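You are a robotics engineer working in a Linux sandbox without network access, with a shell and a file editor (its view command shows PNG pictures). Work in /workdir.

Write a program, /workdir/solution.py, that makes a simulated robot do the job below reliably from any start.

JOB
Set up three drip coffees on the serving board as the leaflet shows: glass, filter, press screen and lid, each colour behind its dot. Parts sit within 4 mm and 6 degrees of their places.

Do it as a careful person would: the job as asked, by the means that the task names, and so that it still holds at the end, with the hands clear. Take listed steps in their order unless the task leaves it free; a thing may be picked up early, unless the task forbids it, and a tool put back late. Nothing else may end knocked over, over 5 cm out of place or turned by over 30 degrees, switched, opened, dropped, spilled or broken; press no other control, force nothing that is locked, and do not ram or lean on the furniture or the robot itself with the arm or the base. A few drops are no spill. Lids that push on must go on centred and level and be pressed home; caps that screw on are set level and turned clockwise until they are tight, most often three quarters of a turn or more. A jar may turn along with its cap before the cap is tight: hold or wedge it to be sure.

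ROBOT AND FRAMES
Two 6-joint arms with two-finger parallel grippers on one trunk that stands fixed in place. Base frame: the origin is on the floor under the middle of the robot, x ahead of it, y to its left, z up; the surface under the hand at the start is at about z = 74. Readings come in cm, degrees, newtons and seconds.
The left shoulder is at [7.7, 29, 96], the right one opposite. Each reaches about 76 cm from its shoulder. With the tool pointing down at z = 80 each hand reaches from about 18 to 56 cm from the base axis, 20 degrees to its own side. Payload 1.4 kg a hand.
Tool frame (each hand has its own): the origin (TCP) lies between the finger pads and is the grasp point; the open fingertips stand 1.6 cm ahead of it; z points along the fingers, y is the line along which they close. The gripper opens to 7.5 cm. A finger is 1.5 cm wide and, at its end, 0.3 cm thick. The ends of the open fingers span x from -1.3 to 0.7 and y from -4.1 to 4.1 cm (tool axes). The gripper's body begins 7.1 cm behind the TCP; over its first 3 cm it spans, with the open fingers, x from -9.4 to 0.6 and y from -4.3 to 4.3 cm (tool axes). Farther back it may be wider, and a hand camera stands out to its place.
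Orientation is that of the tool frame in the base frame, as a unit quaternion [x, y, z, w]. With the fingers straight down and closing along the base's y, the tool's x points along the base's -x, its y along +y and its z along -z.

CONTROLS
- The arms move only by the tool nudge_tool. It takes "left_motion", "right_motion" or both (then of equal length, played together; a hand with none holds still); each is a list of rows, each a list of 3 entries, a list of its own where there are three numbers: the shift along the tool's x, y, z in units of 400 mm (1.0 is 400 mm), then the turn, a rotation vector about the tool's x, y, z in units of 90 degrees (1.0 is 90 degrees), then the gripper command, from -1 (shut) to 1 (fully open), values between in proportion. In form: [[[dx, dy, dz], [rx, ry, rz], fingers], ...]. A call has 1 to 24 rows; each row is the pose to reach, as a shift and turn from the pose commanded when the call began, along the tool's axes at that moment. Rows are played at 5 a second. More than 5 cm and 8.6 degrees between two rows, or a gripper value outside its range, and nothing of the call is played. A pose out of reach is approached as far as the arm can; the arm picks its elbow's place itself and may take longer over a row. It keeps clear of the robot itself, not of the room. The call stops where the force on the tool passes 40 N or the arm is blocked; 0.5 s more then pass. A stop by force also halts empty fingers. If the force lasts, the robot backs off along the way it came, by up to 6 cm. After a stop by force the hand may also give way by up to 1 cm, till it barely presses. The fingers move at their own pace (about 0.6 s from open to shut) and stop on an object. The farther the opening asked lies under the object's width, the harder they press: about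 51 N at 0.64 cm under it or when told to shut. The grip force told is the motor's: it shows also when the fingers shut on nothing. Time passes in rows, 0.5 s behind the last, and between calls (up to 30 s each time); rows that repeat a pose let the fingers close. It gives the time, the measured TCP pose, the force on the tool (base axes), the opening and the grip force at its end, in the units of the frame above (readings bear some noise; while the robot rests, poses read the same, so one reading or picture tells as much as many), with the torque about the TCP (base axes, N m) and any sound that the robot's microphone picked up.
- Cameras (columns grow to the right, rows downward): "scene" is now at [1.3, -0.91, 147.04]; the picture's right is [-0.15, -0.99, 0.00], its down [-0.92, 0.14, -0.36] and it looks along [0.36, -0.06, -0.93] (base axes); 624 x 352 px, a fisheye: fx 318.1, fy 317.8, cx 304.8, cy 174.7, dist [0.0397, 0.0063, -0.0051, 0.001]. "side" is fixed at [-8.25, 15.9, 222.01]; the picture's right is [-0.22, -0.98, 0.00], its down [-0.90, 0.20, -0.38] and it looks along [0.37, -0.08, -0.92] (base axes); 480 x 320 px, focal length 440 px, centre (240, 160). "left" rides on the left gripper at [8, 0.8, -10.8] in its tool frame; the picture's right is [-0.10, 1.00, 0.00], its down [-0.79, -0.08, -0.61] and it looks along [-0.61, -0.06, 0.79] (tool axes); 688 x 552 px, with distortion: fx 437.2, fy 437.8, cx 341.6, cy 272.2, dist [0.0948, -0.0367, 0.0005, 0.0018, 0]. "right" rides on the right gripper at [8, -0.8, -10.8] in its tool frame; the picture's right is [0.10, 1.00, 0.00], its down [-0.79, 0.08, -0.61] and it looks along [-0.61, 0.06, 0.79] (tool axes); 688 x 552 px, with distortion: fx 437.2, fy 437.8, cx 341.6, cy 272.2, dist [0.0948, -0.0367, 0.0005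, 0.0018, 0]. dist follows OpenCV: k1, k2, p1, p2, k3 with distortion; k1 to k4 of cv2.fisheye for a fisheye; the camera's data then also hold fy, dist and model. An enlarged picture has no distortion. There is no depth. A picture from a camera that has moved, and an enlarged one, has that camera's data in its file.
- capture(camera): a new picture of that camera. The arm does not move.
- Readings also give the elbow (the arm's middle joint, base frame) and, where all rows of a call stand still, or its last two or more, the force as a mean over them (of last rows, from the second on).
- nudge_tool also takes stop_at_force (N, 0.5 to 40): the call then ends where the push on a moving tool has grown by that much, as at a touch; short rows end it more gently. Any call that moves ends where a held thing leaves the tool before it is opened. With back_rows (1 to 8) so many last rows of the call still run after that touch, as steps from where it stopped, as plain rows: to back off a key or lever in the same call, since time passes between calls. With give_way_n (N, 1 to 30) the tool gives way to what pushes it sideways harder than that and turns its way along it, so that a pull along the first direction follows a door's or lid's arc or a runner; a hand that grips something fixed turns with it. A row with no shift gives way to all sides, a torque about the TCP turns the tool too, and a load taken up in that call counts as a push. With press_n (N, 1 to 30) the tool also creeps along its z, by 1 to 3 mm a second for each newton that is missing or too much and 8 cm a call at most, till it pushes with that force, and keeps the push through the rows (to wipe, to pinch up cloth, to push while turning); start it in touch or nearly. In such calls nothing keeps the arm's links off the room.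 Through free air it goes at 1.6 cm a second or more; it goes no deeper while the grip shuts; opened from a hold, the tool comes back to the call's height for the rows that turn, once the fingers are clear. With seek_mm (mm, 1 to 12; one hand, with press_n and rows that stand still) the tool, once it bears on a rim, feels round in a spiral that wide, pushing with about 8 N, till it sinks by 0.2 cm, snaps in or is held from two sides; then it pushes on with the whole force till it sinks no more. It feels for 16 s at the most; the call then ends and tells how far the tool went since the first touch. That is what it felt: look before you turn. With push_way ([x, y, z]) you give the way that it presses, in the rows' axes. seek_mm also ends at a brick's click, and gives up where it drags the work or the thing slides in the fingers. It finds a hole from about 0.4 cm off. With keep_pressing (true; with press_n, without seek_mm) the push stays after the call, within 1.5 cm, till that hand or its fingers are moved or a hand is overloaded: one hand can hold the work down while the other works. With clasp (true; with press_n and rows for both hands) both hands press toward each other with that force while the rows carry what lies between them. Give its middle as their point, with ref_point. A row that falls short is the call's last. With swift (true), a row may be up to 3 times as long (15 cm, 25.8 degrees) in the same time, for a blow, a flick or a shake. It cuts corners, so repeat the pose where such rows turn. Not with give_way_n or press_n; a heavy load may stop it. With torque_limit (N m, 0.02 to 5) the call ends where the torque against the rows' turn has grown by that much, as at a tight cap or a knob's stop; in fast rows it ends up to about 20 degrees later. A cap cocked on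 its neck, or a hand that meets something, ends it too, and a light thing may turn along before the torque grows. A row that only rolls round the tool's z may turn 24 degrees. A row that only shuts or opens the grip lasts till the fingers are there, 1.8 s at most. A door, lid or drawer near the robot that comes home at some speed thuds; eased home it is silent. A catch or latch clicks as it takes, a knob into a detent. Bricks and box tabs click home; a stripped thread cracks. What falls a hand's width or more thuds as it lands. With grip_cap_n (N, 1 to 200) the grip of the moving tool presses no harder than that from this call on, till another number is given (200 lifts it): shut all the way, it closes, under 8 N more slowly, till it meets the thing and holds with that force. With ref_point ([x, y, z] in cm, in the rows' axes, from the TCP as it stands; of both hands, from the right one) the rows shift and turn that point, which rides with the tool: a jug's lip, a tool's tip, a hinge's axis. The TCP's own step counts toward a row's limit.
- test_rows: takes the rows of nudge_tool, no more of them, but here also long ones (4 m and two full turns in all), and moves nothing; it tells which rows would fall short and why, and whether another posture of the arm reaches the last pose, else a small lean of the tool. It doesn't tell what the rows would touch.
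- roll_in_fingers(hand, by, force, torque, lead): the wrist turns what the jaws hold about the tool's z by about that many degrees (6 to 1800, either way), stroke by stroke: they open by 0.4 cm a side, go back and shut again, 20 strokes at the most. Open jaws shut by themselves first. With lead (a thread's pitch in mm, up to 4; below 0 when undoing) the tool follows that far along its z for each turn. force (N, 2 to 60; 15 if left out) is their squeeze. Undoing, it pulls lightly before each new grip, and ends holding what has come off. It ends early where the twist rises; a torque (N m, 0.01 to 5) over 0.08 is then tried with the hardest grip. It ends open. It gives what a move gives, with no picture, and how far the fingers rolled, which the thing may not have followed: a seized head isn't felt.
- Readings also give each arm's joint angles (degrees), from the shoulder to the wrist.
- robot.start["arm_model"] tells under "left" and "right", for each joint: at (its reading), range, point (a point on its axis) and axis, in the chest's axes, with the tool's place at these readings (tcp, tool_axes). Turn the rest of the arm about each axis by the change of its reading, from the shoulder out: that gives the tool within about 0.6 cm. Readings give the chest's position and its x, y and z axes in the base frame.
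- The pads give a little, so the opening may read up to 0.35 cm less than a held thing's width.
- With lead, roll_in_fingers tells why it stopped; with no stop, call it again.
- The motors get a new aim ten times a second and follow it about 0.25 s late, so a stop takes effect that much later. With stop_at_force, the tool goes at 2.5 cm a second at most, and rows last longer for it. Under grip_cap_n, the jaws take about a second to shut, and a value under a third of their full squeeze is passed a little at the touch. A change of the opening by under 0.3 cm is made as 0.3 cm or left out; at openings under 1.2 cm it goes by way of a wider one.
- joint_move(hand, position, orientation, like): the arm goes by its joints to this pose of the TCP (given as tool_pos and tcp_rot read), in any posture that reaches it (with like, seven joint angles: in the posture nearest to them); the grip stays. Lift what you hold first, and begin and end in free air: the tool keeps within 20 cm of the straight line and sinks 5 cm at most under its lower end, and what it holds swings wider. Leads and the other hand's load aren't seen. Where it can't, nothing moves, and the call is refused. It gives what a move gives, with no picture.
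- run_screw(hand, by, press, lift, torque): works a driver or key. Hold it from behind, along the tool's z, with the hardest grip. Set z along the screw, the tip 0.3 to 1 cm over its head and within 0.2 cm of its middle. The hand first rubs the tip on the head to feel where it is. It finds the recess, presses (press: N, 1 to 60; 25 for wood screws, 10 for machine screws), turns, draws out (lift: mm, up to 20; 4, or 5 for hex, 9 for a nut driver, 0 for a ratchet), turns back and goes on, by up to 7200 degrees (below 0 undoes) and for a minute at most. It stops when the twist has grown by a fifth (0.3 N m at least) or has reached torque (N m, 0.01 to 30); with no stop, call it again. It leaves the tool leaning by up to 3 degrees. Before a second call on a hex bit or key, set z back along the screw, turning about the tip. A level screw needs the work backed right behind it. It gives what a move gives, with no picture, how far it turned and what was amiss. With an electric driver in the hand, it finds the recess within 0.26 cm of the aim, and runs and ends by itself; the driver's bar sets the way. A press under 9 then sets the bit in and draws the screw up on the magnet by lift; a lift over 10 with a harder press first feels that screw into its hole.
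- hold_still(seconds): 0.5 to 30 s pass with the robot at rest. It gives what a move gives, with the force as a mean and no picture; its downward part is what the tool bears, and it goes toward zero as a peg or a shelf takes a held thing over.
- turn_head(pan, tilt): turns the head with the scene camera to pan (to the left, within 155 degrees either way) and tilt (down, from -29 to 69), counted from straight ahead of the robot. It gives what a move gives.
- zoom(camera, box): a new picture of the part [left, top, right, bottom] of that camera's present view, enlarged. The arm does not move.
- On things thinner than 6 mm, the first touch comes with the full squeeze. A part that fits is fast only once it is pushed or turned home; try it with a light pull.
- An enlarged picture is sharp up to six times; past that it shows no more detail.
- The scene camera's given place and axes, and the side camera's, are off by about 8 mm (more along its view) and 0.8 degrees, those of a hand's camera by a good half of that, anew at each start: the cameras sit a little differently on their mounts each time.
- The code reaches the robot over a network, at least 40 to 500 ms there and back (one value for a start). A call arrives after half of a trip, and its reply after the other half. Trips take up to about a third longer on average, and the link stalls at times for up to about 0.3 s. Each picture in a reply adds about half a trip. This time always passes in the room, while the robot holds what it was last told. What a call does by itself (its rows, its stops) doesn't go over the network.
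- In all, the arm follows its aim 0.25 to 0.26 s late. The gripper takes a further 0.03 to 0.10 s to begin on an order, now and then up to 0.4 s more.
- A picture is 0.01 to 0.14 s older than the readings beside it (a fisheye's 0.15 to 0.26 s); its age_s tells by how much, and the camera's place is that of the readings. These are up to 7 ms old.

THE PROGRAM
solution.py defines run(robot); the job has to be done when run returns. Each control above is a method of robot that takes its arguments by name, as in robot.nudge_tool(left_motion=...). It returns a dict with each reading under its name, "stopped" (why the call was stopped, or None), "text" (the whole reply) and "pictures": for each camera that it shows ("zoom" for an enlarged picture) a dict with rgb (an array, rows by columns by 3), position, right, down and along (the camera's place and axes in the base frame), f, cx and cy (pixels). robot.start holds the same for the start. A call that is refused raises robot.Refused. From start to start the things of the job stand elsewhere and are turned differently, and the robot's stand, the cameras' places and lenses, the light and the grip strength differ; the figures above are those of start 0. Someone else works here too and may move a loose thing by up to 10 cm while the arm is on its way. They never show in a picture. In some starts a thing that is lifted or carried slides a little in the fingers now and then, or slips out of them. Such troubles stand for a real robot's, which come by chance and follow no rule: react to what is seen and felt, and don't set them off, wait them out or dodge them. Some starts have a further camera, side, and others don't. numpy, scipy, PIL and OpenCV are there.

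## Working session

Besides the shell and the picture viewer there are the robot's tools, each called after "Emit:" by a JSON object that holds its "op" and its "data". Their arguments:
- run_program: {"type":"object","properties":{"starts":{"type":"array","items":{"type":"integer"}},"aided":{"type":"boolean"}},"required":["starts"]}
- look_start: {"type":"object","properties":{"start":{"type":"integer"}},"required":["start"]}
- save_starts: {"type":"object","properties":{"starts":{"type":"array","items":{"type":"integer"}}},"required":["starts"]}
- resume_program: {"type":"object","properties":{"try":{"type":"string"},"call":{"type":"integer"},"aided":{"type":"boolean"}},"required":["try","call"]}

Start 0 reads:
t: 0.0
left_tool_pos: [30.61, 13.64, 96.09]
left_tcp_rot: [0.001, 1.0, 0.0, 0.003]
left_ft_force: [0.0, -0.1, 0.1]
left_wrist_torque: [0.0, -0.03, -0.06]
left_finger_gap: 7.49
left_finger_force: 0.2
left_joint angles: [29.5, 13.2, 0.0, 94.2, 72.4, 90.2, 29.4]
left_elbow: [13.0, 26.0, 121.69]
right_tool_pos: [26.96, -44.88, 95.91]
right_tcp_rot: [0.001, 1.0, -0.003, -0.003]
right_ft_force: [0.6, -0.7, 0.2]
right_wrist_torque: [0.01, 0.02, 0.01]
right_finger_gap: 7.49
right_finger_force: 0.2
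right_joint angles: [-30.1, 5.1, 0.0, 104.0, 71.0, 90.5, -30.0]
right_elbow: [9.69, -32.2, 122.29]
chest position: [-0.01, 0.02, 96.0]
chest axes: [[1.0, -0.0002, 0.0], [0.0002, 1.0, 0.0], [0.0, 0.0, 1.0]]
head pan, tilt: [-8.8, 68.8]
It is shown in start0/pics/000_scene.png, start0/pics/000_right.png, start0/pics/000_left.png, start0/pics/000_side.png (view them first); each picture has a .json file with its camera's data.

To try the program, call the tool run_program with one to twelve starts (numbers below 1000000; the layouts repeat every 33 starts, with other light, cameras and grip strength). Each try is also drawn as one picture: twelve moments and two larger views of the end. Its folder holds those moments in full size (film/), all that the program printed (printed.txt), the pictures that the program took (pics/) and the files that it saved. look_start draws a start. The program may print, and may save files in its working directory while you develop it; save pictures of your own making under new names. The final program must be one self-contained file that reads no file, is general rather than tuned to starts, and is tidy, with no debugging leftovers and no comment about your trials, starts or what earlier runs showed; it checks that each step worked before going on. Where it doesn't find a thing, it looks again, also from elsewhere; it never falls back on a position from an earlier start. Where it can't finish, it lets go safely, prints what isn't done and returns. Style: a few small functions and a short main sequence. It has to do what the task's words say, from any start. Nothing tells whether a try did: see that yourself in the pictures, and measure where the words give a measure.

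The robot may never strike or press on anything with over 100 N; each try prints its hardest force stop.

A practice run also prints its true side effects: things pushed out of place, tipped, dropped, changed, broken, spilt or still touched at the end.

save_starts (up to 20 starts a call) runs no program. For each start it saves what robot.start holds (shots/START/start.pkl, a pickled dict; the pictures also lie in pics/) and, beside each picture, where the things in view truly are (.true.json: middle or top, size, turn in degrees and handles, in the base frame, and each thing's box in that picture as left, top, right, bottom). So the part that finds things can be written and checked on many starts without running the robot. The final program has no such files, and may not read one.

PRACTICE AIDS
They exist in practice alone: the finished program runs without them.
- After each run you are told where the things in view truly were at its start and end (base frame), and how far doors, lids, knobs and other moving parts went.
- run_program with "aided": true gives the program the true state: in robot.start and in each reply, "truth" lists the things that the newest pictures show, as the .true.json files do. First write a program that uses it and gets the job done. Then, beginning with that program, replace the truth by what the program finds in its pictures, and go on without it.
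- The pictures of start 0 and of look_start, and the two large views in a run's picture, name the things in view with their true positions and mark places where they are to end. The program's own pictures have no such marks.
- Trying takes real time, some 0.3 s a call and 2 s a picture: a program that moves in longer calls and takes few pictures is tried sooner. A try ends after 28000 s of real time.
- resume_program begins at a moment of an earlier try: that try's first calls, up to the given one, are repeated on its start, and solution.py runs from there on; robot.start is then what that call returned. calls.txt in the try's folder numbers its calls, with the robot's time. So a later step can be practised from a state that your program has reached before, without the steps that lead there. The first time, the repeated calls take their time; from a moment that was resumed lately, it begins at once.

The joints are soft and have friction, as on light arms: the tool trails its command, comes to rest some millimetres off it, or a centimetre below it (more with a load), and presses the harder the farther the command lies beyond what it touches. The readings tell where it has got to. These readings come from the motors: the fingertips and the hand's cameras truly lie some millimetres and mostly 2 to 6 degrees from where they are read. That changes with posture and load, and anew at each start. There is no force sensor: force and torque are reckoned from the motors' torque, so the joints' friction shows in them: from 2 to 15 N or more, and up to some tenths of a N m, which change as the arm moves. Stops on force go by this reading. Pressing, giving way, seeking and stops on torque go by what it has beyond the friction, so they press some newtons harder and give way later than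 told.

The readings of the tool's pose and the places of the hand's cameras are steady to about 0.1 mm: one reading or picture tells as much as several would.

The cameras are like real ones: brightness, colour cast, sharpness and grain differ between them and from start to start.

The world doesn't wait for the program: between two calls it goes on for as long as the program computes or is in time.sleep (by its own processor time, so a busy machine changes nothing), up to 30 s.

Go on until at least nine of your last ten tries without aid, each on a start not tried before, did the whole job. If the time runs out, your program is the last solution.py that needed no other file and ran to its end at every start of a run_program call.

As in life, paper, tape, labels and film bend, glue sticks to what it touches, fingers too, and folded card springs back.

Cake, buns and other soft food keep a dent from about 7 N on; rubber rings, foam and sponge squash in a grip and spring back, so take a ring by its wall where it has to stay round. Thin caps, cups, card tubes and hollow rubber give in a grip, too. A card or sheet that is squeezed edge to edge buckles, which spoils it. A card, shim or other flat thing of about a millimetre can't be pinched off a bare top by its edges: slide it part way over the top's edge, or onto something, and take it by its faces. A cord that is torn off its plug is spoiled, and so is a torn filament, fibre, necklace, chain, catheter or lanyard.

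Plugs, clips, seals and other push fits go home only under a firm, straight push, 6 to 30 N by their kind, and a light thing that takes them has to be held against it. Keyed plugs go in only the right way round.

```bash
cd /workdir; ls -laR . | head -100; cat start0/pics/*.json; nproc; free -g; python3 --version
```

```text
.:
total 16
drwxr-xr-x  4 agent agent 4096 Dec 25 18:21 .
drwxr-xr-x 22 root  root  4096 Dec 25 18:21 ..
drwxr-xr-x  2 agent agent 4096 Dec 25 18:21 pics
drwxr-xr-x  3 agent agent 4096 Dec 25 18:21 start0

./pics:
total 8
drwxr-xr-x 2 agent agent 4096 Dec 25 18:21 .
drwxr-xr-x 4 agent agent 4096 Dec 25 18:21 ..

./start0:
total 12
drwxr-xr-x 3 agent agent 4096 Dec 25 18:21 .
drwxr-xr-x 4 agent agent 4096 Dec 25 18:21 ..
drwxr-xr-x 2 agent agent 4096 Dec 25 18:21 pics

./start0/pics:
total 1428
drwxr-xr-x 2 agent agent   4096 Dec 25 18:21 .
drwxr-xr-x 3 agent agent   4096 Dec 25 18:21 ..
-rw-r--r-- 1 agent agent    275 Jan  1  1970 000_left.json
-rw-r--r-- 1 agent agent 457968 Jan  1  1970 000_left.png
-rw-r--r-- 1 agent agent    274 Jan  1  1970 000_right.json
-rw-r--r-- 1 agent agent 404788 Jan  1  1970 000_right.png
-rw-r--r-- 1 agent agent    268 Jan  1  1970 000_scene.json
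-rw-r--r-- 1 agent agent 325333 Jan  1  1970 000_scene.png
-rw-r--r-- 1 agent agent    195 Jan  1  1970 000_side.json
-rw-r--r-- 1 agent agent 245005 Jan  1  1970 000_side.png
{"position": [22.64, 14.39, 106.75], "right": [0.1005, 0.9949, 0.0017], "down": [0.7839, -0.0802, 0.6156], "along": [0.6127, -0.0606, -0.7881], "f": 437.2, "cx": 341.6, "cy": 272.2, "fy": 437.8, "dist": [0.0948, -0.0367, 0.0005, 0.0018, 0], "model": "radial", "age_s": 0.113}{"position": [18.99, -45.52, 106.81], "right": [-0.0945, 0.9956, -0.0048], "down": [0.7912, 0.078, 0.6066], "along": [0.6043, 0.0535, -0.795], "f": 437.2, "cx": 341.6, "cy": 272.2, "fy": 437.8, "dist": [0.0948, -0.0367, 0.0005, 0.0018, 0], "model": "radial", "age_s": 0.119}{"position": [1.3, -0.91, 147.04], "right": [-0.1533, -0.9882, 0.0], "down": [-0.921, 0.1429, -0.3624], "along": [0.3581, -0.0556, -0.932], "f": 318.1, "cx": 304.8, "cy": 174.7, "fy": 317.8, "dist": [0.0397, 0.0063, -0.0051, 0.001], "model": "fisheye", "age_s": 0.233}{"position": [-8.25, 15.9, 222.01], "right": [-0.2178, -0.976, 0.0], "down": [-0.9027, 0.2015, -0.3803], "along": [0.3711, -0.0828, -0.9249], "f": 439.6, "cx": 240.0, "cy": 160.0, "age_s": 0.088}2
               total        used        free      shared  buff/cache   available
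Mem:               3           0           3           0           0           3
Swap:              0           0           0
Python 3.13.15
```

View /workdir/start0/pics/000_scene.png

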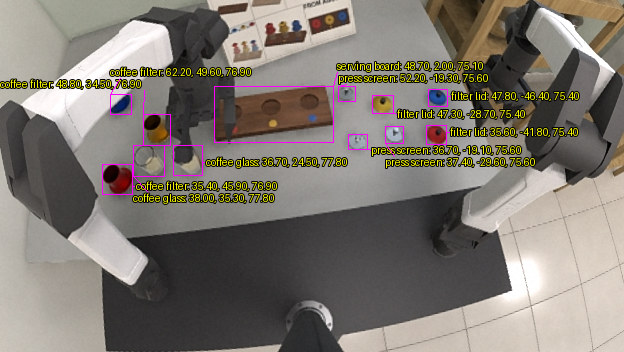

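View /workdir/start0/pics/000_right.png

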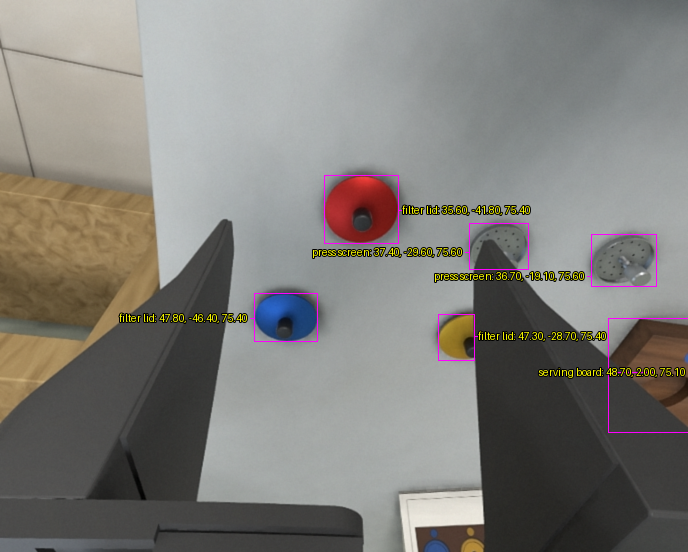

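View /workdir/start0/pics/000_left.png

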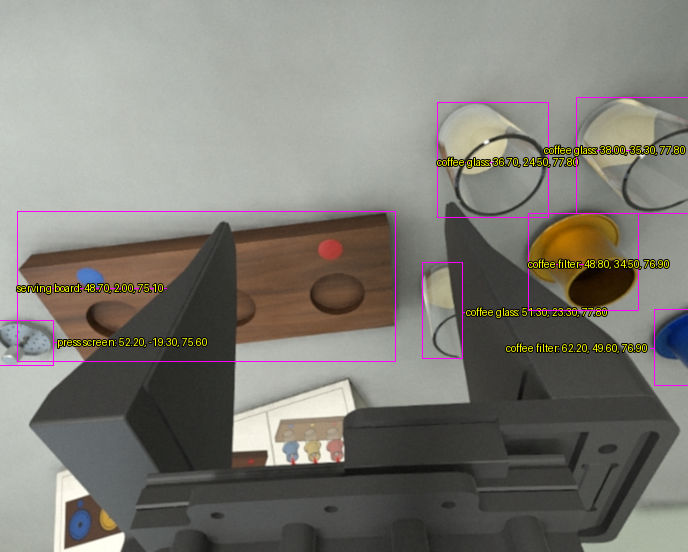

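View /workdir/start0/pics/000_side.png

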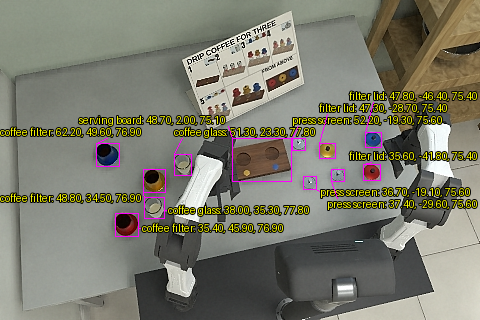

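Emit:
{"op": "save_starts", "data": {"starts": [0,1,2,3,4,5,6,7,8,9,10,11,12,13,14,15,16,17,18,19]}}

```text
shots/0: start.pkl, pics/000_scene.true.json, pics/000_right.true.json, pics/000_left.true.json, pics/000_side.true.json
shots/1: start.pkl, pics/000_scene.true.json, pics/000_right.true.json, pics/000_left.true.json, pics/000_side.true.json
shots/2: start.pkl, pics/000_scene.true.json, pics/000_right.true.json, pics/000_left.true.json, pics/000_side.true.json
shots/3: start.pkl, pics/000_scene.true.json, pics/000_right.true.json, pics/000_left.true.json, pics/000_side.true.json
shots/4: start.pkl, pics/000_scene.true.json, pics/000_right.true.json, pics/000_left.true.json, pics/000_side.true.json
shots/5: start.pkl, pics/000_scene.true.json, pics/000_right.true.json, pics/000_left.true.json, pics/000_side.true.json
shots/6: start.pkl, pics/000_scene.true.json, pics/000_right.true.json, pics/000_left.true.json, pics/000_side.true.json
shots/7: start.pkl, pics/000_scene.true.json, pics/000_right.true.json, pics/000_left.true.json, pics/000_side.true.json
shots/8: start.pkl, pics/000_scene.true.json, pics/000_right.true.json, pics/000_left.true.json, pics/000_side.true.json
shots/9: start.pkl, pics/000_scene.true.json, pics/000_right.true.json, pics/000_left.true.json, pics/000_side.true.json
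shots/10: start.pkl, pics/000_scene.true.json, pics/000_right.true.json, pics/000_left.true.json, pics/000_side.true.json
shots/11: start.pkl, pics/000_scene.true.json, pics/000_right.true.json, pics/000_left.true.json, pics/000_side.true.json
shots/12: start.pkl, pics/000_scene.true.json, pics/000_right.true.json, pics/000_left.true.json, pics/000_side.true.json
shots/13: start.pkl, pics/000_scene.true.json, pics/000_right.true.json, pics/000_left.true.json, pics/000_side.true.json
shots/14: start.pkl, pics/000_scene.true.json, pics/000_right.true.json, pics/000_left.true.json, pics/000_side.true.json
shots/15: start.pkl, pics/000_scene.true.json, pics/000_right.true.json, pics/000_left.true.json, pics/000_side.true.json
shots/16: start.pkl, pics/000_scene.true.json, pics/000_right.true.json, pics/000_left.true.json, pics/000_side.true.json
shots/17: start.pkl, pics/000_scene.true.json, pics/000_right.true.json, pics/000_left.true.json, pics/000_side.true.json
shots/18: start.pkl, pics/000_scene.true.json, pics/000_right.true.json, pics/000_left.true.json, pics/000_side.true.json
shots/19: start.pkl, pics/000_scene.true.json, pics/000_right.true.json, pics/000_left.true.json, pics/000_side.true.json
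```

Emit:
{"op": "save_starts", "data": {"starts": [20,21,22,23,24,25,26,27,28,29,30,31,32]}}

```text
shots/20: start.pkl, pics/000_scene.true.json, pics/000_right.true.json, pics/000_left.true.json, pics/000_side.true.json
shots/21: start.pkl, pics/000_scene.true.json, pics/000_right.true.json, pics/000_left.true.json, pics/000_side.true.json
shots/22: start.pkl, pics/000_scene.true.json, pics/000_right.true.json, pics/000_left.true.json, pics/000_side.true.json
shots/23: start.pkl, pics/000_scene.true.json, pics/000_right.true.json, pics/000_left.true.json, pics/000_side.true.json
shots/24: start.pkl, pics/000_scene.true.json, pics/000_right.true.json, pics/000_left.true.json, pics/000_side.true.json
shots/25: start.pkl, pics/000_scene.true.json, pics/000_right.true.json, pics/000_left.true.json, pics/000_side.true.json
shots/26: start.pkl, pics/000_scene.true.json, pics/000_right.true.json, pics/000_left.true.json, pics/000_side.true.json
shots/27: start.pkl, pics/000_scene.true.json, pics/000_right.true.json, pics/000_left.true.json, pics/000_side.true.json
shots/28: start.pkl, pics/000_scene.true.json, pics/000_right.true.json, pics/000_left.true.json, pics/000_side.true.json
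shots/29: start.pkl, pics/000_scene.true.json, pics/000_right.true.json, pics/000_left.true.json, pics/000_side.true.json
shots/30: start.pkl, pics/000_scene.true.json, pics/000_right.true.json, pics/000_left.true.json, pics/000_side.true.json
shots/31: start.pkl, pics/000_scene.true.json, pics/000_right.true.json, pics/000_left.true.json, pics/000_side.true.json
shots/32: start.pkl, pics/000_scene.true.json, pics/000_right.true.json, pics/000_left.true.json, pics/000_side.true.json
```

```bash
cd /workdir; ls -R shots/0; cat shots/0/pics/000_scene.true.json; echo; python3 -c "
import pickle
s=pickle.load(open('shots/0/start.pkl','rb'))
for k,v in s.items():
    if k=='pictures':
        for c,p in v.items(): print(c,{a:(b.shape if a=='rgb' else b) for a,b in p.items()})
    else: print(k,':',v)
"
```

```text
shots/0:
pics
start.pkl

shots/0/pics:
000_left.json
000_left.png
000_left.true.json
000_right.json
000_right.png
000_right.true.json
000_scene.json
000_scene.png
000_scene.true.json
000_side.json
000_side.png
000_side.true.json
{"time_s": 0.0, "things": [{"name": "coffee glass", "centre": [36.7, 24.5, 77.8], "size": [5.8, 5.8, 7.5], "yaw": -119.0, "tilt": 0, "foot_top_z": [74.0, 81.5], "box": [173, 145, 202, 175]}, {"name": "coffee filter", "centre": [35.4, 45.9, 76.9], "size": [7.8, 7.8, 5.8], "yaw": -73.0, "tilt": 0, "foot_top_z": [74.0, 79.8], "box": [102, 164, 132, 194]}, {"name": "press screen", "centre": [36.7, -19.1, 75.6], "size": [4.6, 4.6, 3.2], "yaw": -100.0, "tilt": 0, "foot_top_z": [74.0, 77.2], "box": [348, 134, 367, 149]}, {"name": "filter lid", "centre": [35.6, -41.8, 75.4], "size": [5.8, 5.8, 2.8], "yaw": -109.0, "tilt": 0, "foot_top_z": [74.0, 76.8], "box": [426, 125, 446, 144]}, {"name": "coffee glass", "centre": [51.3, 23.3, 77.8], "size": [5.8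, 5.8, 7.5], "yaw": -103.0, "tilt": 0, "foot_top_z": [74.0, 81.5]}, {"name": "coffee filter", "centre": [48.8, 34.5, 76.9], "size": [7.8, 7.8, 5.8], "yaw": 29.0, "tilt": 0, "foot_top_z": [74.0, 79.8], "box": [143, 114, 170, 145]}, {"name": "press screen", "centre": [52.2, -19.3, 75.6], "size": [4.6, 4.6, 3.2], "yaw": -115.0, "tilt": 0, "foot_top_z": [74.0, 77.2], "box": [338, 86, 355, 101]}, {"name": "filter lid", "centre": [47.3, -28.7, 75.4], "size": [5.8, 5.8, 2.8], "yaw": -28.0, "tilt": 0, "foot_top_z": [74.0, 76.8], "box": [372, 95, 393, 113]}, {"name": "coffee glass", "centre": [38.0, 35.3, 77.8], "size": [5.8, 5.8, 7.5], "yaw": -88.0, "tilt": 0, "foot_top_z": [74.0, 81.5], "box": [133, 145, 164, 176]}, {"name": "coffee filter", "centre": [62.2, 49.6, 76.9], "size": [7.8, 7.8, 5.8], "yaw": -113.0, "tilt": 0, "foot_top_z": [74.0, 79.8], "box": [110, 94, 131, 114]}, {"name": "press screen", "centre": [37.4, -29.6, 75.6], "size": [4.6, 4.6, 3.2], "yaw": -26.0, "tilt": 0, "foot_top_z": [74.0, 77.2], "box": [385, 126, 403, 143]}, {"name": "filter lid", "centre": [47.8, -46.4, 75.4], "size": [5.8, 5.8, 2.8], "yaw": -99.0, "tilt": 0, "foot_top_z": [74.0, 76.8], "box": [428, 89, 447, 106]}, {"name": "serving board", "centre": [48.7, 2.0, 75.1], "size": [31.5, 12.0, 2.2], "yaw": -90.0, "tilt": 0, "foot_top_z": [74.0, 76.2], "box": [214, 86, 333, 142]}]}
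stopped : None
text : t: 0.0
left_tool_pos: [30.61, 13.64, 96.09]
left_tcp_rot: [0.001, 1.0, 0.0, 0.003]
left_ft_force: [0.0, -0.1, 0.1]
left_wrist_torque: [0.0, -0.03, -0.06]
left_finger_gap: 7.49
left_finger_force: 0.2
left_joint angles: [29.5, 13.2, 0.0, 94.2, 72.4, 90.2, 29.4]
left_elbow: [13.0, 26.0, 121.69]
right_tool_pos: [26.96, -44.88, 95.91]
right_tcp_rot: [0.001, 1.0, -0.003, -0.003]
right_ft_force: [0.6, -0.7, 0.2]
right_wrist_torque: [0.01, 0.02, 0.01]
right_finger_gap: 7.49
right_finger_force: 0.2
right_joint angles: [-30.1, 5.1, 0.0, 104.0, 71.0, 90.5, -30.0]
right_elbow: [9.69, -32.2, 122.29]
chest position: [-0.01, 0.02, 96.0]
chest axes: [[1.0, -0.0002, 0.0], [0.0002, 1.0, 0.0], [0.0, 0.0, 1.0]]
head pan, tilt: [-8.8, 68.8]
t : 0.0
left_tool_pos : [30.61, 13.64, 96.09]
left_tcp_rot : [0.001, 1.0, 0.0, 0.003]
left_ft_force : [0.0, -0.1, 0.1]
left_wrist_torque : [0.0, -0.03, -0.06]
left_finger_gap : 7.49
left_finger_force : 0.2
left_joint angles : [29.5, 13.2, 0.0, 94.2, 72.4, 90.2, 29.4]
left_elbow : [13.0, 26.0, 121.69]
right_tool_pos : [26.96, -44.88, 95.91]
right_tcp_rot : [0.001, 1.0, -0.003, -0.003]
right_ft_force : [0.6, -0.7, 0.2]
right_wrist_torque : [0.01, 0.02, 0.01]
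right_finger_gap : 7.49
right_finger_force : 0.2
right_joint angles : [-30.1, 5.1, 0.0, 104.0, 71.0, 90.5, -30.0]
right_elbow : [9.69, -32.2, 122.29]
chest position : [-0.01, 0.02, 96.0]
chest axes : [[1.0, -0.0002, 0.0], [0.0002, 1.0, 0.0], [0.0, 0.0, 1.0]]
head pan, tilt : [-8.8, 68.8]
scene {'position': array([  1.3 ,  -0.91, 147.04]), 'right': array([-0.1533, -0.9882,  0.    ]), 'down': array([-0.921 ,  0.1429, -0.3624]), 'along': array([ 0.3581, -0.0556, -0.932 ]), 'f': 318.1, 'cx': 304.8, 'cy': 174.7, 'fy': 317.8, 'dist': array([ 0.0397,  0.0063, -0.0051,  0.001 ]), 'model': 'fisheye', 'age_s': 0.233, 'rgb': (352, 624, 3)}
right {'position': array([ 18.99, -45.52, 106.81]), 'right': array([-0.0945,  0.9956, -0.0048]), 'down': array([0.7912, 0.078 , 0.6066]), 'along': array([ 0.6043,  0.0535, -0.795 ]), 'f': 437.2, 'cx': 341.6, 'cy': 272.2, 'fy': 437.8, 'dist': array([ 0.0948, -0.0367,  0.0005,  0.0018,  0.    ]), 'model': 'radial', 'age_s': 0.119, 'rgb': (552, 688, 3)}
left {'position': array([ 22.64,  14.39, 106.75]), 'right': array([0.1005, 0.9949, 0.0017]), 'down': array([ 0.7839, -0.0802,  0.6156]), 'along': array([ 0.6127, -0.0606, -0.7881]), 'f': 437.2, 'cx': 341.6, 'cy': 272.2, 'fy': 437.8, 'dist': array([ 0.0948, -0.0367,  0.0005,  0.0018,  0.    ]), 'model': 'radial', 'age_s': 0.113, 'rgb': (552, 688, 3)}
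side {'position': array([ -8.25,  15.9 , 222.01]), 'right': array([-0.2178, -0.976 ,  0.    ]), 'down': array([-0.9027,  0.2015, -0.3803]), 'along': array([ 0.3711, -0.0828, -0.9249]), 'f': 439.6, 'cx': 240.0, 'cy': 160.0, 'age_s': 0.088, 'rgb': (320, 480, 3)}
arm_model : {'left': {'at': [29.51, 13.18, 0.0, 94.15, 72.4, 90.16, 29.43], 'range': [[-148.0, 173.0], [-88.0, 118.0], [0.0, 0.0], [2.0, 175.0], [-88.0, 88.0], [2.0, 178.0], [-118.0, 118.0]], 'point': [[6.0, 30.0, -4.09], [7.74, 29.01, 0.0], [7.74, 29.01, 0.0], [12.98, 26.05, 25.7], [34.89, 13.65, 24.13], [38.36, 11.69, 16.75], [34.94, 13.63, 13.2]], 'axis': [[0.0, 0.0, -1.0], [0.4925, 0.8703, 0.0], [0.0, 0.0, 0.0], [0.4925, 0.8703, 0.0], [0.4925, 0.8703, 0.0], [0.8703, -0.4925, 0.0045], [-0.0053, -0.0002, 1.0]], 'slides': [False, False, False, False, False, False, False], 'tcp': [30.61, 13.64, 0.08], 'tool_axes': [[-1.0, 0.0013, -0.0053], [0.0013, 1.0, 0.0002], [0.0053, 0.0002, -1.0]]}, 'right': {'at': [-30.12, 5.08, 0.0, 104.05, 70.96, 90.49, -30.05], 'range': [[-148.0, 173.0], [-88.0, 118.0], [0.0, 0.0], [2.0, 175.0], [-88.0, 88.0], [2.0, 178.0], [-118.0, 118.0]], 'point': [[6.0, -30.0, -4.09], [7.73, -31.0, 0.0], [7.73, -31.0, 0.0], [9.75, -32.17, 26.3], [31.48, -44.78, 23.94], [34.88, -46.76, 16.53], [31.44, -44.8, 13.01]], 'axis': [[0.0, 0.0, 1.0], [0.5019, 0.8649, 0.0], [0.0, 0.0, 0.0], [0.5019, 0.8649, 0.0], [0.5019, 0.8649, 0.0], [-0.8649, 0.5019, 0.0015], [-0.0056, -0.0066, -1.0]], 'slides': [False, False, False, False, False, False, False], 'tcp': [26.97, -44.88, -0.07], 'tool_axes': [[-1.0, 0.0013, 0.0056], [0.0013, 1.0, -0.0067], [-0.0056, -0.0066, -1.0]]}}
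```

```bash
cd /workdir; mkdir -p tmp; cat > tmp/sum.py <<'E'
import pickle,json,glob,numpy as np,cv2
ims=[]
for s in range(33):
    st=pickle.load(open(f'shots/{s}/start.pkl','rb'))
    T={}
    for f in glob.glob(f'shots/{s}/pics/*.true.json'):
        for t in json.load(open(f))['things']:
            T[(t['name'],tuple(t['centre']))]=t
    print('==',s,list(st['pictures']),'L',st['left_tool_pos'],'R',st['right_tool_pos'],st['head pan, tilt'],st['chest position'])
    for n in sorted(set(k[0] for k in T)):
        print('   ',n,[ (t['centre'][0],t['centre'][1]) for k,t in T.items() if k[0]==n], set(tuple(t['size']) for k,t in T.items() if k[0]==n), [(t['yaw'],t['foot_top_z']) for k,t in T.items() if k[0]==n and n=='serving board'])
    im=st['pictures']['scene']['rgb'][:,:,::-1].copy()
    cv2.putText(im,str(s),(5,340),0,1,(0,0,255),2)
    ims.append(im)
for k in range(3):
    a=ims[k*12:k*12+12]
    a+= [np.zeros_like(ims[0])]*(12-len(a))
    cv2.imwrite(f'tmp/scenes{k}.png',np.vstack([np.hstack(a[i*3:i*3+3]) for i in range(4)]))
E
python3 tmp/sum.py
```

```text
== 0 ['scene', 'right', 'left', 'side'] L [30.61, 13.64, 96.09] R [26.96, -44.88, 95.91] [-8.8, 68.8] [-0.01, 0.02, 96.0]
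    coffee filter [(35.4, 45.9), (48.8, 34.5), (62.2, 49.6)] {(7.8, 7.8, 5.8)} []
    coffee glass [(36.7, 24.5), (51.3, 23.3), (38.0, 35.3)] {(5.8, 5.8, 7.5)} []
    filter lid [(35.6, -41.8), (47.3, -28.7), (47.8, -46.4)] {(5.8, 5.8, 2.8)} []
    press screen [(36.7, -19.1), (52.2, -19.3), (37.4, -29.6)] {(4.6, 4.6, 3.2)} []
    serving board [(48.7, 2.0)] {(31.5, 12.0, 2.2)} [(-90.0, [74.0, 76.2])]
== 1 ['scene', 'right', 'left', 'side'] L [25.24, 47.08, 99.27] R [32.31, -8.74, 96.1] [-2.1, 38.2] [-0.01, -0.02, 95.99]
    coffee filter [(31.5, 44.2), (61.6, 35.5), (47.5, 46.7)] {(7.8, 7.8, 5.8)} []
    coffee glass [(34.2, 16.7), (49.6, 24.1), (39.3, 30.6)] {(5.8, 5.8, 7.5)} []
    filter lid [(36.1, -37.3), (47.2, -30.5), (48.2, -40.2)] {(5.8, 5.8, 2.8)} []
    leaflet [(74.0, -0.5)] {(42.0, 19.3, 26.5)} []
    press screen [(33.7, -7.5), (44.0, -18.1), (35.5, -29.1)] {(4.6, 4.6, 3.2)} []
    serving board [(48.7, 2.0)] {(31.5, 12.0, 2.2)} [(-90.0, [74.0, 76.2])]
== 2 ['scene', 'right', 'left', 'side'] L [25.33, 47.04, 98.34] R [26.73, -45.34, 95.95] [21.7, 59.5] [0.01, -0.01, 96.02]
    coffee filter [(44.9, 45.7), (55.4, 36.1), (66.6, 42.1)] {(7.8, 7.8, 5.8)} []
    coffee glass [(44.0, 24.8), (60.6, 22.6), (33.7, 33.1)] {(5.8, 5.8, 7.5)} []
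    filter lid [(43.7, -39.1), (44.8, -22.6), (67.3, -36.2)] {(5.8, 5.8, 2.8)} []
    press screen [(35.6, -18.2), (65.7, -18.1), (32.1, -29.9)] {(4.6, 4.6, 3.2)} []
== 3 ['scene', 'right', 'left', 'side'] L [34.69, 18.98, 96.08] R [31.4, -11.69, 96.07] [6.7, 48.0] [-0.0, -0.02, 96.0]
    coffee filter [(42.2, 44.5), (55.3, 34.4), (55.4, 47.2)] {(7.8, 7.8, 5.8)} []
    coffee glass [(35.2, 15.9), (53.1, 23.6), (40.4, 34.3)] {(5.8, 5.8, 7.5)} []
    filter lid [(43.1, -34.3), (54.2, -33.2), (50.0, -45.1)] {(5.8, 5.8, 2.8)} []
    leaflet [(78.0, 14.7)] {(42.0, 19.3, 26.5)} []
    press screen [(33.1, -19.7), (60.6, -22.2), (46.5, -26.1)] {(4.6, 4.6, 3.2)} []
    serving board [(48.7, 2.0)] {(31.5, 12.0, 2.2)} [(-90.0, [74.0, 76.2])]
== 4 ['scene', 'right', 'left', 'side'] L [24.61, 48.22, 96.07] R [25.44, -9.83, 100.63] [23.9, 64.8] [-0.0, -0.0, 96.0]
    coffee filter [(45.6, 45.0), (53.6, 33.9), (65.7, 44.8)] {(7.8, 7.8, 5.8)} []
    coffee glass [(31.4, 21.2), (47.8, 22.9), (38.8, 32.0)] {(5.8, 5.8, 7.5)} []
    filter lid [(45.3, -28.3), (67.8, -28.5), (45.1, -38.3)] {(5.8, 5.8, 2.8)} []
    press screen [(32.8, -20.9), (61.1, -16.8), (36.9, -29.9)] {(4.6, 4.6, 3.2)} []
    serving board [(48.7, 2.0)] {(31.5, 12.0, 2.2)} [(-90.0, [74.0, 76.2])]
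== 5 ['scene', 'right', 'left', 'side'] L [25.44, 47.44, 96.02] R [26.77, -45.23, 95.86] [14.0, 37.5] [-0.01, -0.01, 96.01]
    coffee filter [(38.9, 50.8), (55.0, 41.4), (72.6, 48.5)] {(7.8, 7.8, 5.8)} []
    coffee glass [(40.2, 15.8), (65.0, 28.8), (53.6, 31.1)] {(5.8, 5.8, 7.5)} []
    filter lid [(51.3, -40.5), (67.8, -27.8), (50.8, -28.6)] {(5.8, 5.8, 2.8)} []
    press screen [(49.0, -13.7), (65.1, -17.6), (40.3, -24.0)] {(4.6, 4.6, 3.2)} []
== 6 ['scene', 'right', 'left', 'side'] L [31.55, 11.2, 96.06] R [33.16, -21.43, 96.06] [7.0, 68.8] [-0.0, 0.01, 95.99]
    coffee filter [(39.4, 35.6), (58.6, 30.3), (53.4, 44.5)] {(7.8, 7.8, 5.8)} []
    coffee glass [(36.2, 12.2), (50.4, 18.5), (34.0, 22.1)] {(5.8, 5.8, 7.5)} []
    filter lid [(34.5, -46.2), (45.3, -37.8), (53.7, -48.8)] {(5.8, 5.8, 2.8)} []
    press screen [(36.6, -11.5), (62.2, -29.3), (44.4, -23.8)] {(4.6, 4.6, 3.2)} []
    serving board [(48.7, -3.0)] {(31.5, 12.0, 2.2)} [(-90.0, [74.0, 76.2])]
== 7 ['scene', 'right', 'left', 'side'] L [24.65, 48.29, 96.09] R [31.27, -11.79, 100.13] [4.1, 48.0] [-0.02, 0.0, 96.0]
    coffee filter [(46.2, 33.9), (64.9, 34.2), (59.6, 48.8)] {(7.8, 7.8, 5.8)} []
    coffee glass [(40.0, 25.2), (53.7, 23.6), (34.6, 37.4)] {(5.8, 5.8, 7.5)} []
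    filter lid [(32.1, -32.5), (51.4, -29.9), (49.0, -42.1)] {(5.8, 5.8, 2.8)} []
    press screen [(38.9, -19.0), (61.2, -21.3), (53.5, -18.5)] {(4.6, 4.6, 3.2)} []
    serving board [(48.7, 2.0)] {(31.5, 12.0, 2.2)} [(-90.0, [74.0, 76.2])]
== 8 ['scene', 'right', 'left', 'side'] L [31.01, 12.6, 99.05] R [30.71, -12.91, 96.1] [-16.8, 67.6] [0.01, 0.0, 96.0]
    coffee filter [(42.5, 37.8), (54.5, 34.3), (70.7, 37.7)] {(7.8, 7.8, 5.8)} []
    coffee glass [(32.9, 16.0), (53.8, 23.9), (39.7, 25.8)] {(5.8, 5.8, 7.5)} []
    filter lid [(46.6, -37.7), (55.3, -30.1), (52.4, -46.1)] {(5.8, 5.8, 2.8)} []
    press screen [(37.3, -20.7), (53.8, -20.7), (40.5, -28.8)] {(4.6, 4.6, 3.2)} []
    serving board [(48.7, 2.0)] {(31.5, 12.0, 2.2)} [(-90.0, [74.0, 76.2])]
== 9 ['scene', 'right', 'left', 'side'] L [28.03, 43.3, 100.35] R [30.03, -14.62, 99.71] [-16.6, 68.8] [-0.01, 0.0, 96.0]
    coffee filter [(39.7, 34.6), (46.3, 22.2), (51.1, 40.6)] {(7.8, 7.8, 5.8)} []
    coffee glass [(35.2, 14.5), (62.0, 13.3), (52.5, 13.2)] {(5.8, 5.8, 7.5)} []
    filter lid [(35.7, -47.7), (43.9, -41.8), (48.7, -56.5)] {(5.8, 5.8, 2.8)} []
    press screen [(47.1, -32.3), (54.6, -29.8), (34.7, -36.5)] {(4.6, 4.6, 3.2)} []
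    serving board [(48.7, -8.0)] {(31.5, 12.0, 2.2)} [(-90.0, [74.0, 76.2])]
== 10 ['scene', 'right', 'left', 'side'] L [31.61, 10.98, 96.04] R [29.19, -16.1, 99.06] [-24.6, 66.3] [-0.0, 0.01, 96.01]
    coffee filter [(33.1, 29.1), (55.1, 23.9), (67.7, 30.9)] {(7.8, 7.8, 5.8)} []
    coffee glass [(41.9, 14.6), (57.5, 12.8), (45.7, 24.6)] {(5.8, 5.8, 7.5)} []
    filter lid [(45.1, -47.6), (62.1, -41.6), (63.3, -53.8)] {(5.8, 5.8, 2.8)} []
    press screen [(37.0, -23.6), (49.4, -28.5), (32.3, -36.4)] {(4.6, 4.6, 3.2)} []
    serving board [(48.7, -8.0)] {(31.5, 12.0, 2.2)} [(-90.0, [74.0, 76.2])]
== 11 ['scene', 'right', 'left', 'side'] L [25.56, 47.08, 101.48] R [30.45, -13.74, 96.09] [15.1, 62.7] [0.01, 0.01, 96.0]
    coffee filter [(34.0, 46.2), (59.2, 33.0), (52.1, 47.1)] {(7.8, 7.8, 5.8)} []
    coffee glass [(46.4, 24.0), (59.8, 21.3), (45.2, 32.7)] {(5.8, 5.8, 7.5)} []
    filter lid [(42.3, -42.5), (55.1, -23.7), (53.8, -39.6)] {(5.8, 5.8, 2.8)} []
    leaflet [(73.3, -9.2)] {(42.0, 19.3, 26.5)} []
    press screen [(32.8, -11.8), (46.3, -21.8), (42.0, -31.7)] {(4.6, 4.6, 3.2)} []
    serving board [(48.7, 2.0)] {(31.5, 12.0, 2.2)} [(-90.0, [74.0, 76.2])]
== 12 ['scene', 'right', 'left', 'side'] L [24.55, 48.12, 96.02] R [27.47, -44.47, 96.01] [-0.5, 38.2] [-0.0, -0.01, 95.99]
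    coffee filter [(42.0, 44.7), (61.6, 34.9), (55.4, 49.4)] {(7.8, 7.8, 5.8)} []
    coffee glass [(35.0, 25.1), (51.0, 23.3), (45.6, 32.5)] {(5.8, 5.8, 7.5)} []
    filter lid [(35.9, -36.6), (56.7, -29.7), (66.1, -31.8)] {(5.8, 5.8, 2.8)} []
    press screen [(45.4, -19.3), (52.9, -19.5), (41.0, -27.9)] {(4.6, 4.6, 3.2)} []
== 13 ['scene', 'right', 'left', 'side'] L [27.79, 44.32, 95.92] R [24.32, -48.29, 96.03] [-10.6, 38.2] [0.0, 0.01, 96.0]
    coffee filter [(35.5, 38.6), (65.5, 23.9), (61.9, 35.5)] {(7.8, 7.8, 5.8)} []
    coffee glass [(42.5, 15.2), (55.4, 13.8), (39.7, 23.5)] {(5.8, 5.8, 7.5)} []
    filter lid [(32.7, -43.3), (49.1, -40.8), (66.8, -46.3)] {(5.8, 5.8, 2.8)} []
    press screen [(43.7, -31.7), (59.6, -24.4), (50.9, -31.2)] {(4.6, 4.6, 3.2)} []
== 14 ['scene', 'right', 'left', 'side'] L [32.36, 8.59, 96.05] R [23.77, -48.74, 101.0] [-1.3, 52.5] [0.01, 0.0, 96.0]
    coffee filter [(36.7, 35.7), (52.1, 26.1), (65.6, 31.4)] {(7.8, 7.8, 5.8)} []
    coffee glass [(31.0, 12.1), (56.8, 14.7), (38.7, 21.5)] {(5.8, 5.8, 7.5)} []
    filter lid [(45.5, -40.0), (67.8, -32.8), (48.7, -54.9)] {(5.8, 5.8, 2.8)} []
    press screen [(41.2, -31.4), (58.7, -28.6), (48.7, -29.7)] {(4.6, 4.6, 3.2)} []
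    serving board [(48.7, -8.0)] {(31.5, 12.0, 2.2)} [(-90.0, [74.0, 76.2])]
== 15 ['scene', 'right', 'left', 'side'] L [22.57, 49.56, 99.95] R [28.83, -42.27, 96.0] [5.1, 68.8] [-0.01, 0.01, 95.99]
    coffee filter [(40.8, 55.2), (54.9, 44.1), (53.6, 55.6)] {(7.8, 7.8, 5.8)} []
    coffee glass [(33.0, 20.4), (57.1, 34.0), (44.3, 41.0)] {(5.8, 5.8, 7.5)} []
    filter lid [(41.0, -34.5), (62.2, -19.8), (54.3, -33.4)] {(5.8, 5.8, 2.8)} []
    press screen [(40.1, -8.8), (60.4, -7.7), (46.8, -21.0)] {(4.6, 4.6, 3.2)} []
== 16 ['scene', 'right', 'left', 'side'] L [31.12, 12.19, 100.65] R [32.92, -21.84, 96.07] [-23.9, 68.8] [0.01, -0.0, 96.01]
    coffee filter [(33.7, 28.0), (66.4, 18.8), (66.8, 35.8)] {(7.8, 7.8, 5.8)} []
    coffee glass [(39.2, 15.0), (54.4, 14.4), (45.4, 24.7)] {(5.8, 5.8, 7.5)} []
    filter lid [(42.3, -50.1), (51.3, -40.1), (53.7, -55.1)] {(5.8, 5.8, 2.8)} []
    press screen [(46.0, -31.9), (61.0, -18.6), (34.4, -31.2)] {(4.6, 4.6, 3.2)} []
    serving board [(48.7, -8.0)] {(31.5, 12.0, 2.2)} [(-90.0, [74.0, 76.2])]
== 17 ['scene', 'right', 'left', 'side'] L [23.94, 48.72, 96.04] R [27.87, -43.48, 100.43] [-16.4, 58.5] [-0.01, -0.0, 96.0]
    coffee filter [(39.2, 43.3), (70.6, 37.4), (68.9, 53.2)] {(7.8, 7.8, 5.8)} []
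    coffee glass [(39.7, 16.0), (49.5, 28.5), (50.7, 38.2)] {(5.8, 5.8, 7.5)} []
    filter lid [(46.7, -29.0), (64.9, -27.1), (67.8, -37.3)] {(5.8, 5.8, 2.8)} []
    press screen [(36.7, -3.1), (49.2, -14.3), (58.4, -16.3)] {(4.6, 4.6, 3.2)} []
== 18 ['scene', 'right', 'left', 'side'] L [26.89, 45.51, 101.06] R [25.37, -47.03, 96.02] [-7.8, 48.9] [-0.0, 0.01, 96.01]
    coffee filter [(50.4, 33.3), (63.8, 30.7), (52.4, 44.9)] {(7.8, 7.8, 5.8)} []
    coffee glass [(45.1, 19.2), (59.0, 19.7), (40.4, 31.5)] {(5.8, 5.8, 7.5)} []
    filter lid [(47.1, -46.4), (55.8, -35.3), (69.5, -40.1)] {(5.8, 5.8, 2.8)} []
    press screen [(38.4, -14.2), (58.5, -25.7), (48.7, -33.2)] {(4.6, 4.6, 3.2)} []
== 19 ['scene', 'right', 'left', 'side'] L [29.94, 14.76, 99.02] R [26.02, -46.37, 96.06] [-11.9, 61.7] [-0.02, -0.0, 96.0]
    coffee filter [(42.7, 42.4), (63.5, 33.4), (63.4, 46.6)] {(7.8, 7.8, 5.8)} []
    coffee glass [(34.0, 12.1), (42.4, 24.1), (35.9, 32.1)] {(5.8, 5.8, 7.5)} []
    filter lid [(35.2, -42.3), (66.4, -28.3), (44.9, -42.2)] {(5.8, 5.8, 2.8)} []
    press screen [(36.3, -11.2), (44.3, -19.3), (43.1, -28.2)] {(4.6, 4.6, 3.2)} []
    serving board [(48.7, 2.0)] {(31.5, 12.0, 2.2)} [(-90.0, [74.0, 76.2])]
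== 20 ['scene', 'right', 'left', 'side'] L [25.33, 47.08, 96.02] R [31.92, -9.86, 96.1] [6.5, 68.8] [-0.01, 0.01, 96.0]
    coffee filter [(45.9, 36.6), (65.7, 33.4), (50.1, 48.1)] {(7.8, 7.8, 5.8)} []
    coffee glass [(33.3, 22.1), (64.1, 22.9), (35.1, 31.6)] {(5.8, 5.8, 7.5)} []
    filter lid [(43.7, -43.1), (55.5, -29.6), (61.6, -39.7)] {(5.8, 5.8, 2.8)} []
    leaflet [(72.8, -7.2)] {(42.0, 19.3, 26.5)} []
    press screen [(35.0, -14.7), (53.2, -18.5), (47.4, -26.9)] {(4.6, 4.6, 3.2)} []
    serving board [(48.7, 2.0)] {(31.5, 12.0, 2.2)} [(-90.0, [74.0, 76.2])]
== 21 ['scene', 'right', 'left', 'side'] L [26.01, 46.47, 98.18] R [31.07, -12.3, 96.07] [-18.7, 57.7] [-0.0, 0.02, 95.99]
    coffee filter [(44.8, 44.3), (64.4, 32.7), (58.3, 48.2)] {(7.8, 7.8, 5.8)} []
    coffee glass [(36.3, 14.6), (53.3, 24.7), (44.4, 29.8)] {(5.8, 5.8, 7.5)} []
    filter lid [(40.8, -42.4), (61.9, -29.4), (60.3, -38.3)] {(5.8, 5.8, 2.8)} []
    leaflet [(71.7, 0.9)] {(42.0, 19.3, 26.5)} []
    press screen [(41.4, -18.1), (54.8, -20.2), (45.4, -32.3)] {(4.6, 4.6, 3.2)} []
    serving board [(48.7, 2.0)] {(31.5, 12.0, 2.2)} [(-90.0, [74.0, 76.2])]
== 22 ['scene', 'right', 'left', 'side'] L [26.6, 45.26, 101.84] R [37.72, -18.58, 96.05] [9.4, 49.8] [0.01, 0.01, 96.0]
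    coffee filter [(33.9, 35.9), (57.9, 35.3), (68.4, 39.6)] {(7.8, 7.8, 5.8)} []
    coffee glass [(36.2, 14.8), (56.8, 23.5), (46.8, 24.2)] {(5.8, 5.8, 7.5)} []
    filter lid [(41.5, -43.6), (51.4, -30.0), (58.5, -39.4)] {(5.8, 5.8, 2.8)} []
    leaflet [(74.6, -11.3)] {(42.0, 19.3, 26.5)} []
    press screen [(34.3, -16.5), (50.8, -21.8), (43.2, -28.5)] {(4.6, 4.6, 3.2)} []
    serving board [(48.7, 2.0)] {(31.5, 12.0, 2.2)} [(-90.0, [74.0, 76.2])]
== 23 ['scene', 'right', 'left', 'side'] L [25.77, 46.69, 95.98] R [26.54, -45.94, 100.43] [-4.6, 68.8] [-0.02, -0.01, 96.0]
    coffee filter [(36.8, 47.0), (61.0, 33.9), (53.0, 46.3)] {(7.8, 7.8, 5.8)} []
    coffee glass [(32.1, 16.5), (43.7, 22.8), (35.1, 26.7)] {(5.8, 5.8, 7.5)} []
    filter lid [(43.0, -39.8), (57.5, -32.9), (54.7, -44.9)] {(5.8, 5.8, 2.8)} []
    press screen [(37.9, -16.7), (55.8, -19.9), (45.1, -26.1)] {(4.6, 4.6, 3.2)} []
== 24 ['scene', 'right', 'left', 'side'] L [25.89, 46.43, 96.07] R [31.14, -12.19, 100.55] [-15.3, 46.2] [-0.02, 0.01, 95.99]
    coffee filter [(42.3, 44.2), (56.0, 34.9), (69.5, 40.3)] {(7.8, 7.8, 5.8)} []
    coffee glass [(33.2, 15.1), (59.1, 24.7), (44.5, 23.0)] {(5.8, 5.8, 7.5)} []
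    filter lid [(44.5, -33.8), (54.7, -31.4), (43.6, -44.2)] {(5.8, 5.8, 2.8)} []
    press screen [(45.4, -19.8), (53.7, -21.2), (37.3, -18.8)] {(4.6, 4.6, 3.2)} []
    serving board [(48.7, 2.0)] {(31.5, 12.0, 2.2)} [(-90.0, [74.0, 76.2])]
== 25 ['scene', 'right', 'left', 'side'] L [30.02, 14.32, 96.08] R [30.31, -14.07, 96.07] [-2.3, 68.8] [-0.01, -0.03, 96.01]
    coffee filter [(41.5, 37.7), (60.6, 30.0), (55.4, 43.2)] {(7.8, 7.8, 5.8)} []
    coffee glass [(44.6, 19.7), (57.0, 19.4), (50.9, 29.5)] {(5.8, 5.8, 7.5)} []
    filter lid [(37.7, -44.2), (48.1, -32.1), (61.4, -38.4)] {(5.8, 5.8, 2.8)} []
    press screen [(39.4, -18.7), (55.5, -23.4), (39.8, -29.8)] {(4.6, 4.6, 3.2)} []
    serving board [(53.7, -3.0)] {(31.5, 12.0, 2.2)} [(-90.0, [74.0, 76.2])]
== 26 ['scene', 'right', 'left', 'side'] L [24.9, 48.03, 96.01] R [25.8, -8.95, 100.92] [13.1, 60.6] [0.02, -0.02, 95.99]
    coffee filter [(32.7, 43.2), (54.5, 36.9), (55.6, 47.9)] {(7.8, 7.8, 5.8)} []
    coffee glass [(37.0, 25.0), (60.0, 25.0), (49.9, 24.0)] {(5.8, 5.8, 7.5)} []
    filter lid [(41.3, -36.0), (55.3, -30.0), (51.6, -41.5)] {(5.8, 5.8, 2.8)} []
    press screen [(36.2, -10.6), (54.9, -21.0), (36.5, -24.5)] {(4.6, 4.6, 3.2)} []
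    serving board [(48.7, 2.0)] {(31.5, 12.0, 2.2)} [(-90.0, [74.0, 76.2])]
== 27 ['scene', 'right', 'left', 'side'] L [26.6, 45.34, 102.21] R [29.59, -15.44, 99.82] [-19.4, 68.8] [0.01, -0.02, 96.01]
    coffee filter [(39.7, 39.6), (59.0, 29.3), (54.9, 48.0)] {(7.8, 7.8, 5.8)} []
    coffee glass [(41.9, 15.0), (62.1, 18.9), (43.1, 26.9)] {(5.8, 5.8, 7.5)} []
    filter lid [(44.3, -43.1), (56.7, -35.7), (70.2, -46.5)] {(5.8, 5.8, 2.8)} []
    press screen [(43.4, -23.2), (55.8, -26.0), (41.2, -34.9)] {(4.6, 4.6, 3.2)} []
    serving board [(53.7, -3.0)] {(31.5, 12.0, 2.2)} [(-90.0, [74.0, 76.2])]
== 28 ['scene', 'right', 'left', 'side'] L [24.62, 48.49, 96.09] R [32.19, -8.89, 96.1] [27.7, 67.4] [0.01, -0.0, 96.0]
    coffee filter [(46.0, 46.9), (65.8, 33.1), (62.1, 48.7)] {(7.8, 7.8, 5.8)} []
    coffee glass [(40.2, 22.9), (49.6, 23.5), (46.6, 34.1)] {(5.8, 5.8, 7.5)} []
    filter lid [(35.7, -28.2), (55.8, -32.4), (53.6, -45.9)] {(5.8, 5.8, 2.8)} []
    press screen [(41.6, -18.3), (59.8, -22.2), (44.2, -28.1)] {(4.6, 4.6, 3.2)} []
    serving board [(48.7, 2.0)] {(31.5, 12.0, 2.2)} [(-90.0, [74.0, 76.2])]
== 29 ['scene', 'right', 'left', 'side'] L [26.69, 45.24, 95.92] R [25.18, -46.81, 100.3] [8.6, 68.8] [-0.0, 0.01, 96.01]
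    coffee filter [(40.4, 38.6), (58.5, 29.5), (55.0, 42.2)] {(7.8, 7.8, 5.8)} []
    coffee glass [(34.3, 18.8), (58.4, 18.1), (43.6, 26.5)] {(5.8, 5.8, 7.5)} []
    filter lid [(37.2, -40.6), (54.4, -37.7), (55.6, -48.3)] {(5.8, 5.8, 2.8)} []
    press screen [(37.2, -26.2), (56.4, -27.6), (46.2, -25.2)] {(4.6, 4.6, 3.2)} []
== 30 ['scene', 'right', 'left', 'side'] L [26.78, 45.43, 98.81] R [25.44, -47.08, 95.92] [1.1, 68.8] [0.01, -0.0, 96.01]
    coffee filter [(39.9, 33.2), (65.3, 28.9), (58.2, 46.3)] {(7.8, 7.8, 5.8)} []
    coffee glass [(37.2, 12.0), (61.1, 18.7), (38.9, 20.5)] {(5.8, 5.8, 7.5)} []
    filter lid [(38.7, -40.5), (66.2, -33.3), (52.1, -49.7)] {(5.8, 5.8, 2.8)} []
    press screen [(41.7, -25.5), (54.3, -24.9), (49.6, -31.7)] {(4.6, 4.6, 3.2)} []
== 31 ['scene', 'right', 'left', 'side'] L [27.45, 44.24, 95.99] R [30.35, -54.73, 96.11] [22.8, 43.8] [0.0, -0.01, 96.0]
    coffee filter [(37.6, 33.3), (58.5, 24.8), (58.4, 36.2)] {(7.8, 7.8, 5.8)} []
    coffee glass [(36.4, 16.1), (52.4, 13.6), (46.6, 22.6)] {(5.8, 5.8, 7.5)} []
    filter lid [(45.8, -39.1), (59.7, -43.3), (69.4, -52.0)] {(5.8, 5.8, 2.8)} []
    press screen [(35.2, -24.2), (58.2, -28.8), (33.3, -34.5)] {(4.6, 4.6, 3.2)} []
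== 32 ['scene', 'right', 'left', 'side'] L [30.91, 12.61, 100.68] R [31.41, -11.45, 96.09] [2.6, 62.8] [-0.0, -0.0, 95.99]
    coffee filter [(37.1, 45.8), (59.9, 36.5), (52.1, 50.0)] {(7.8, 7.8, 5.8)} []
    coffee glass [(36.4, 19.3), (48.4, 25.1), (38.1, 34.4)] {(5.8, 5.8, 7.5)} []
    filter lid [(40.9, -36.0), (56.0, -32.6), (47.3, -46.4)] {(5.8, 5.8, 2.8)} []
    press screen [(34.7, -16.6), (53.2, -17.6), (47.4, -29.0)] {(4.6, 4.6, 3.2)} []
    serving board [(48.7, 2.0)] {(31.5, 12.0, 2.2)} [(-90.0, [74.0, 76.2])]
```

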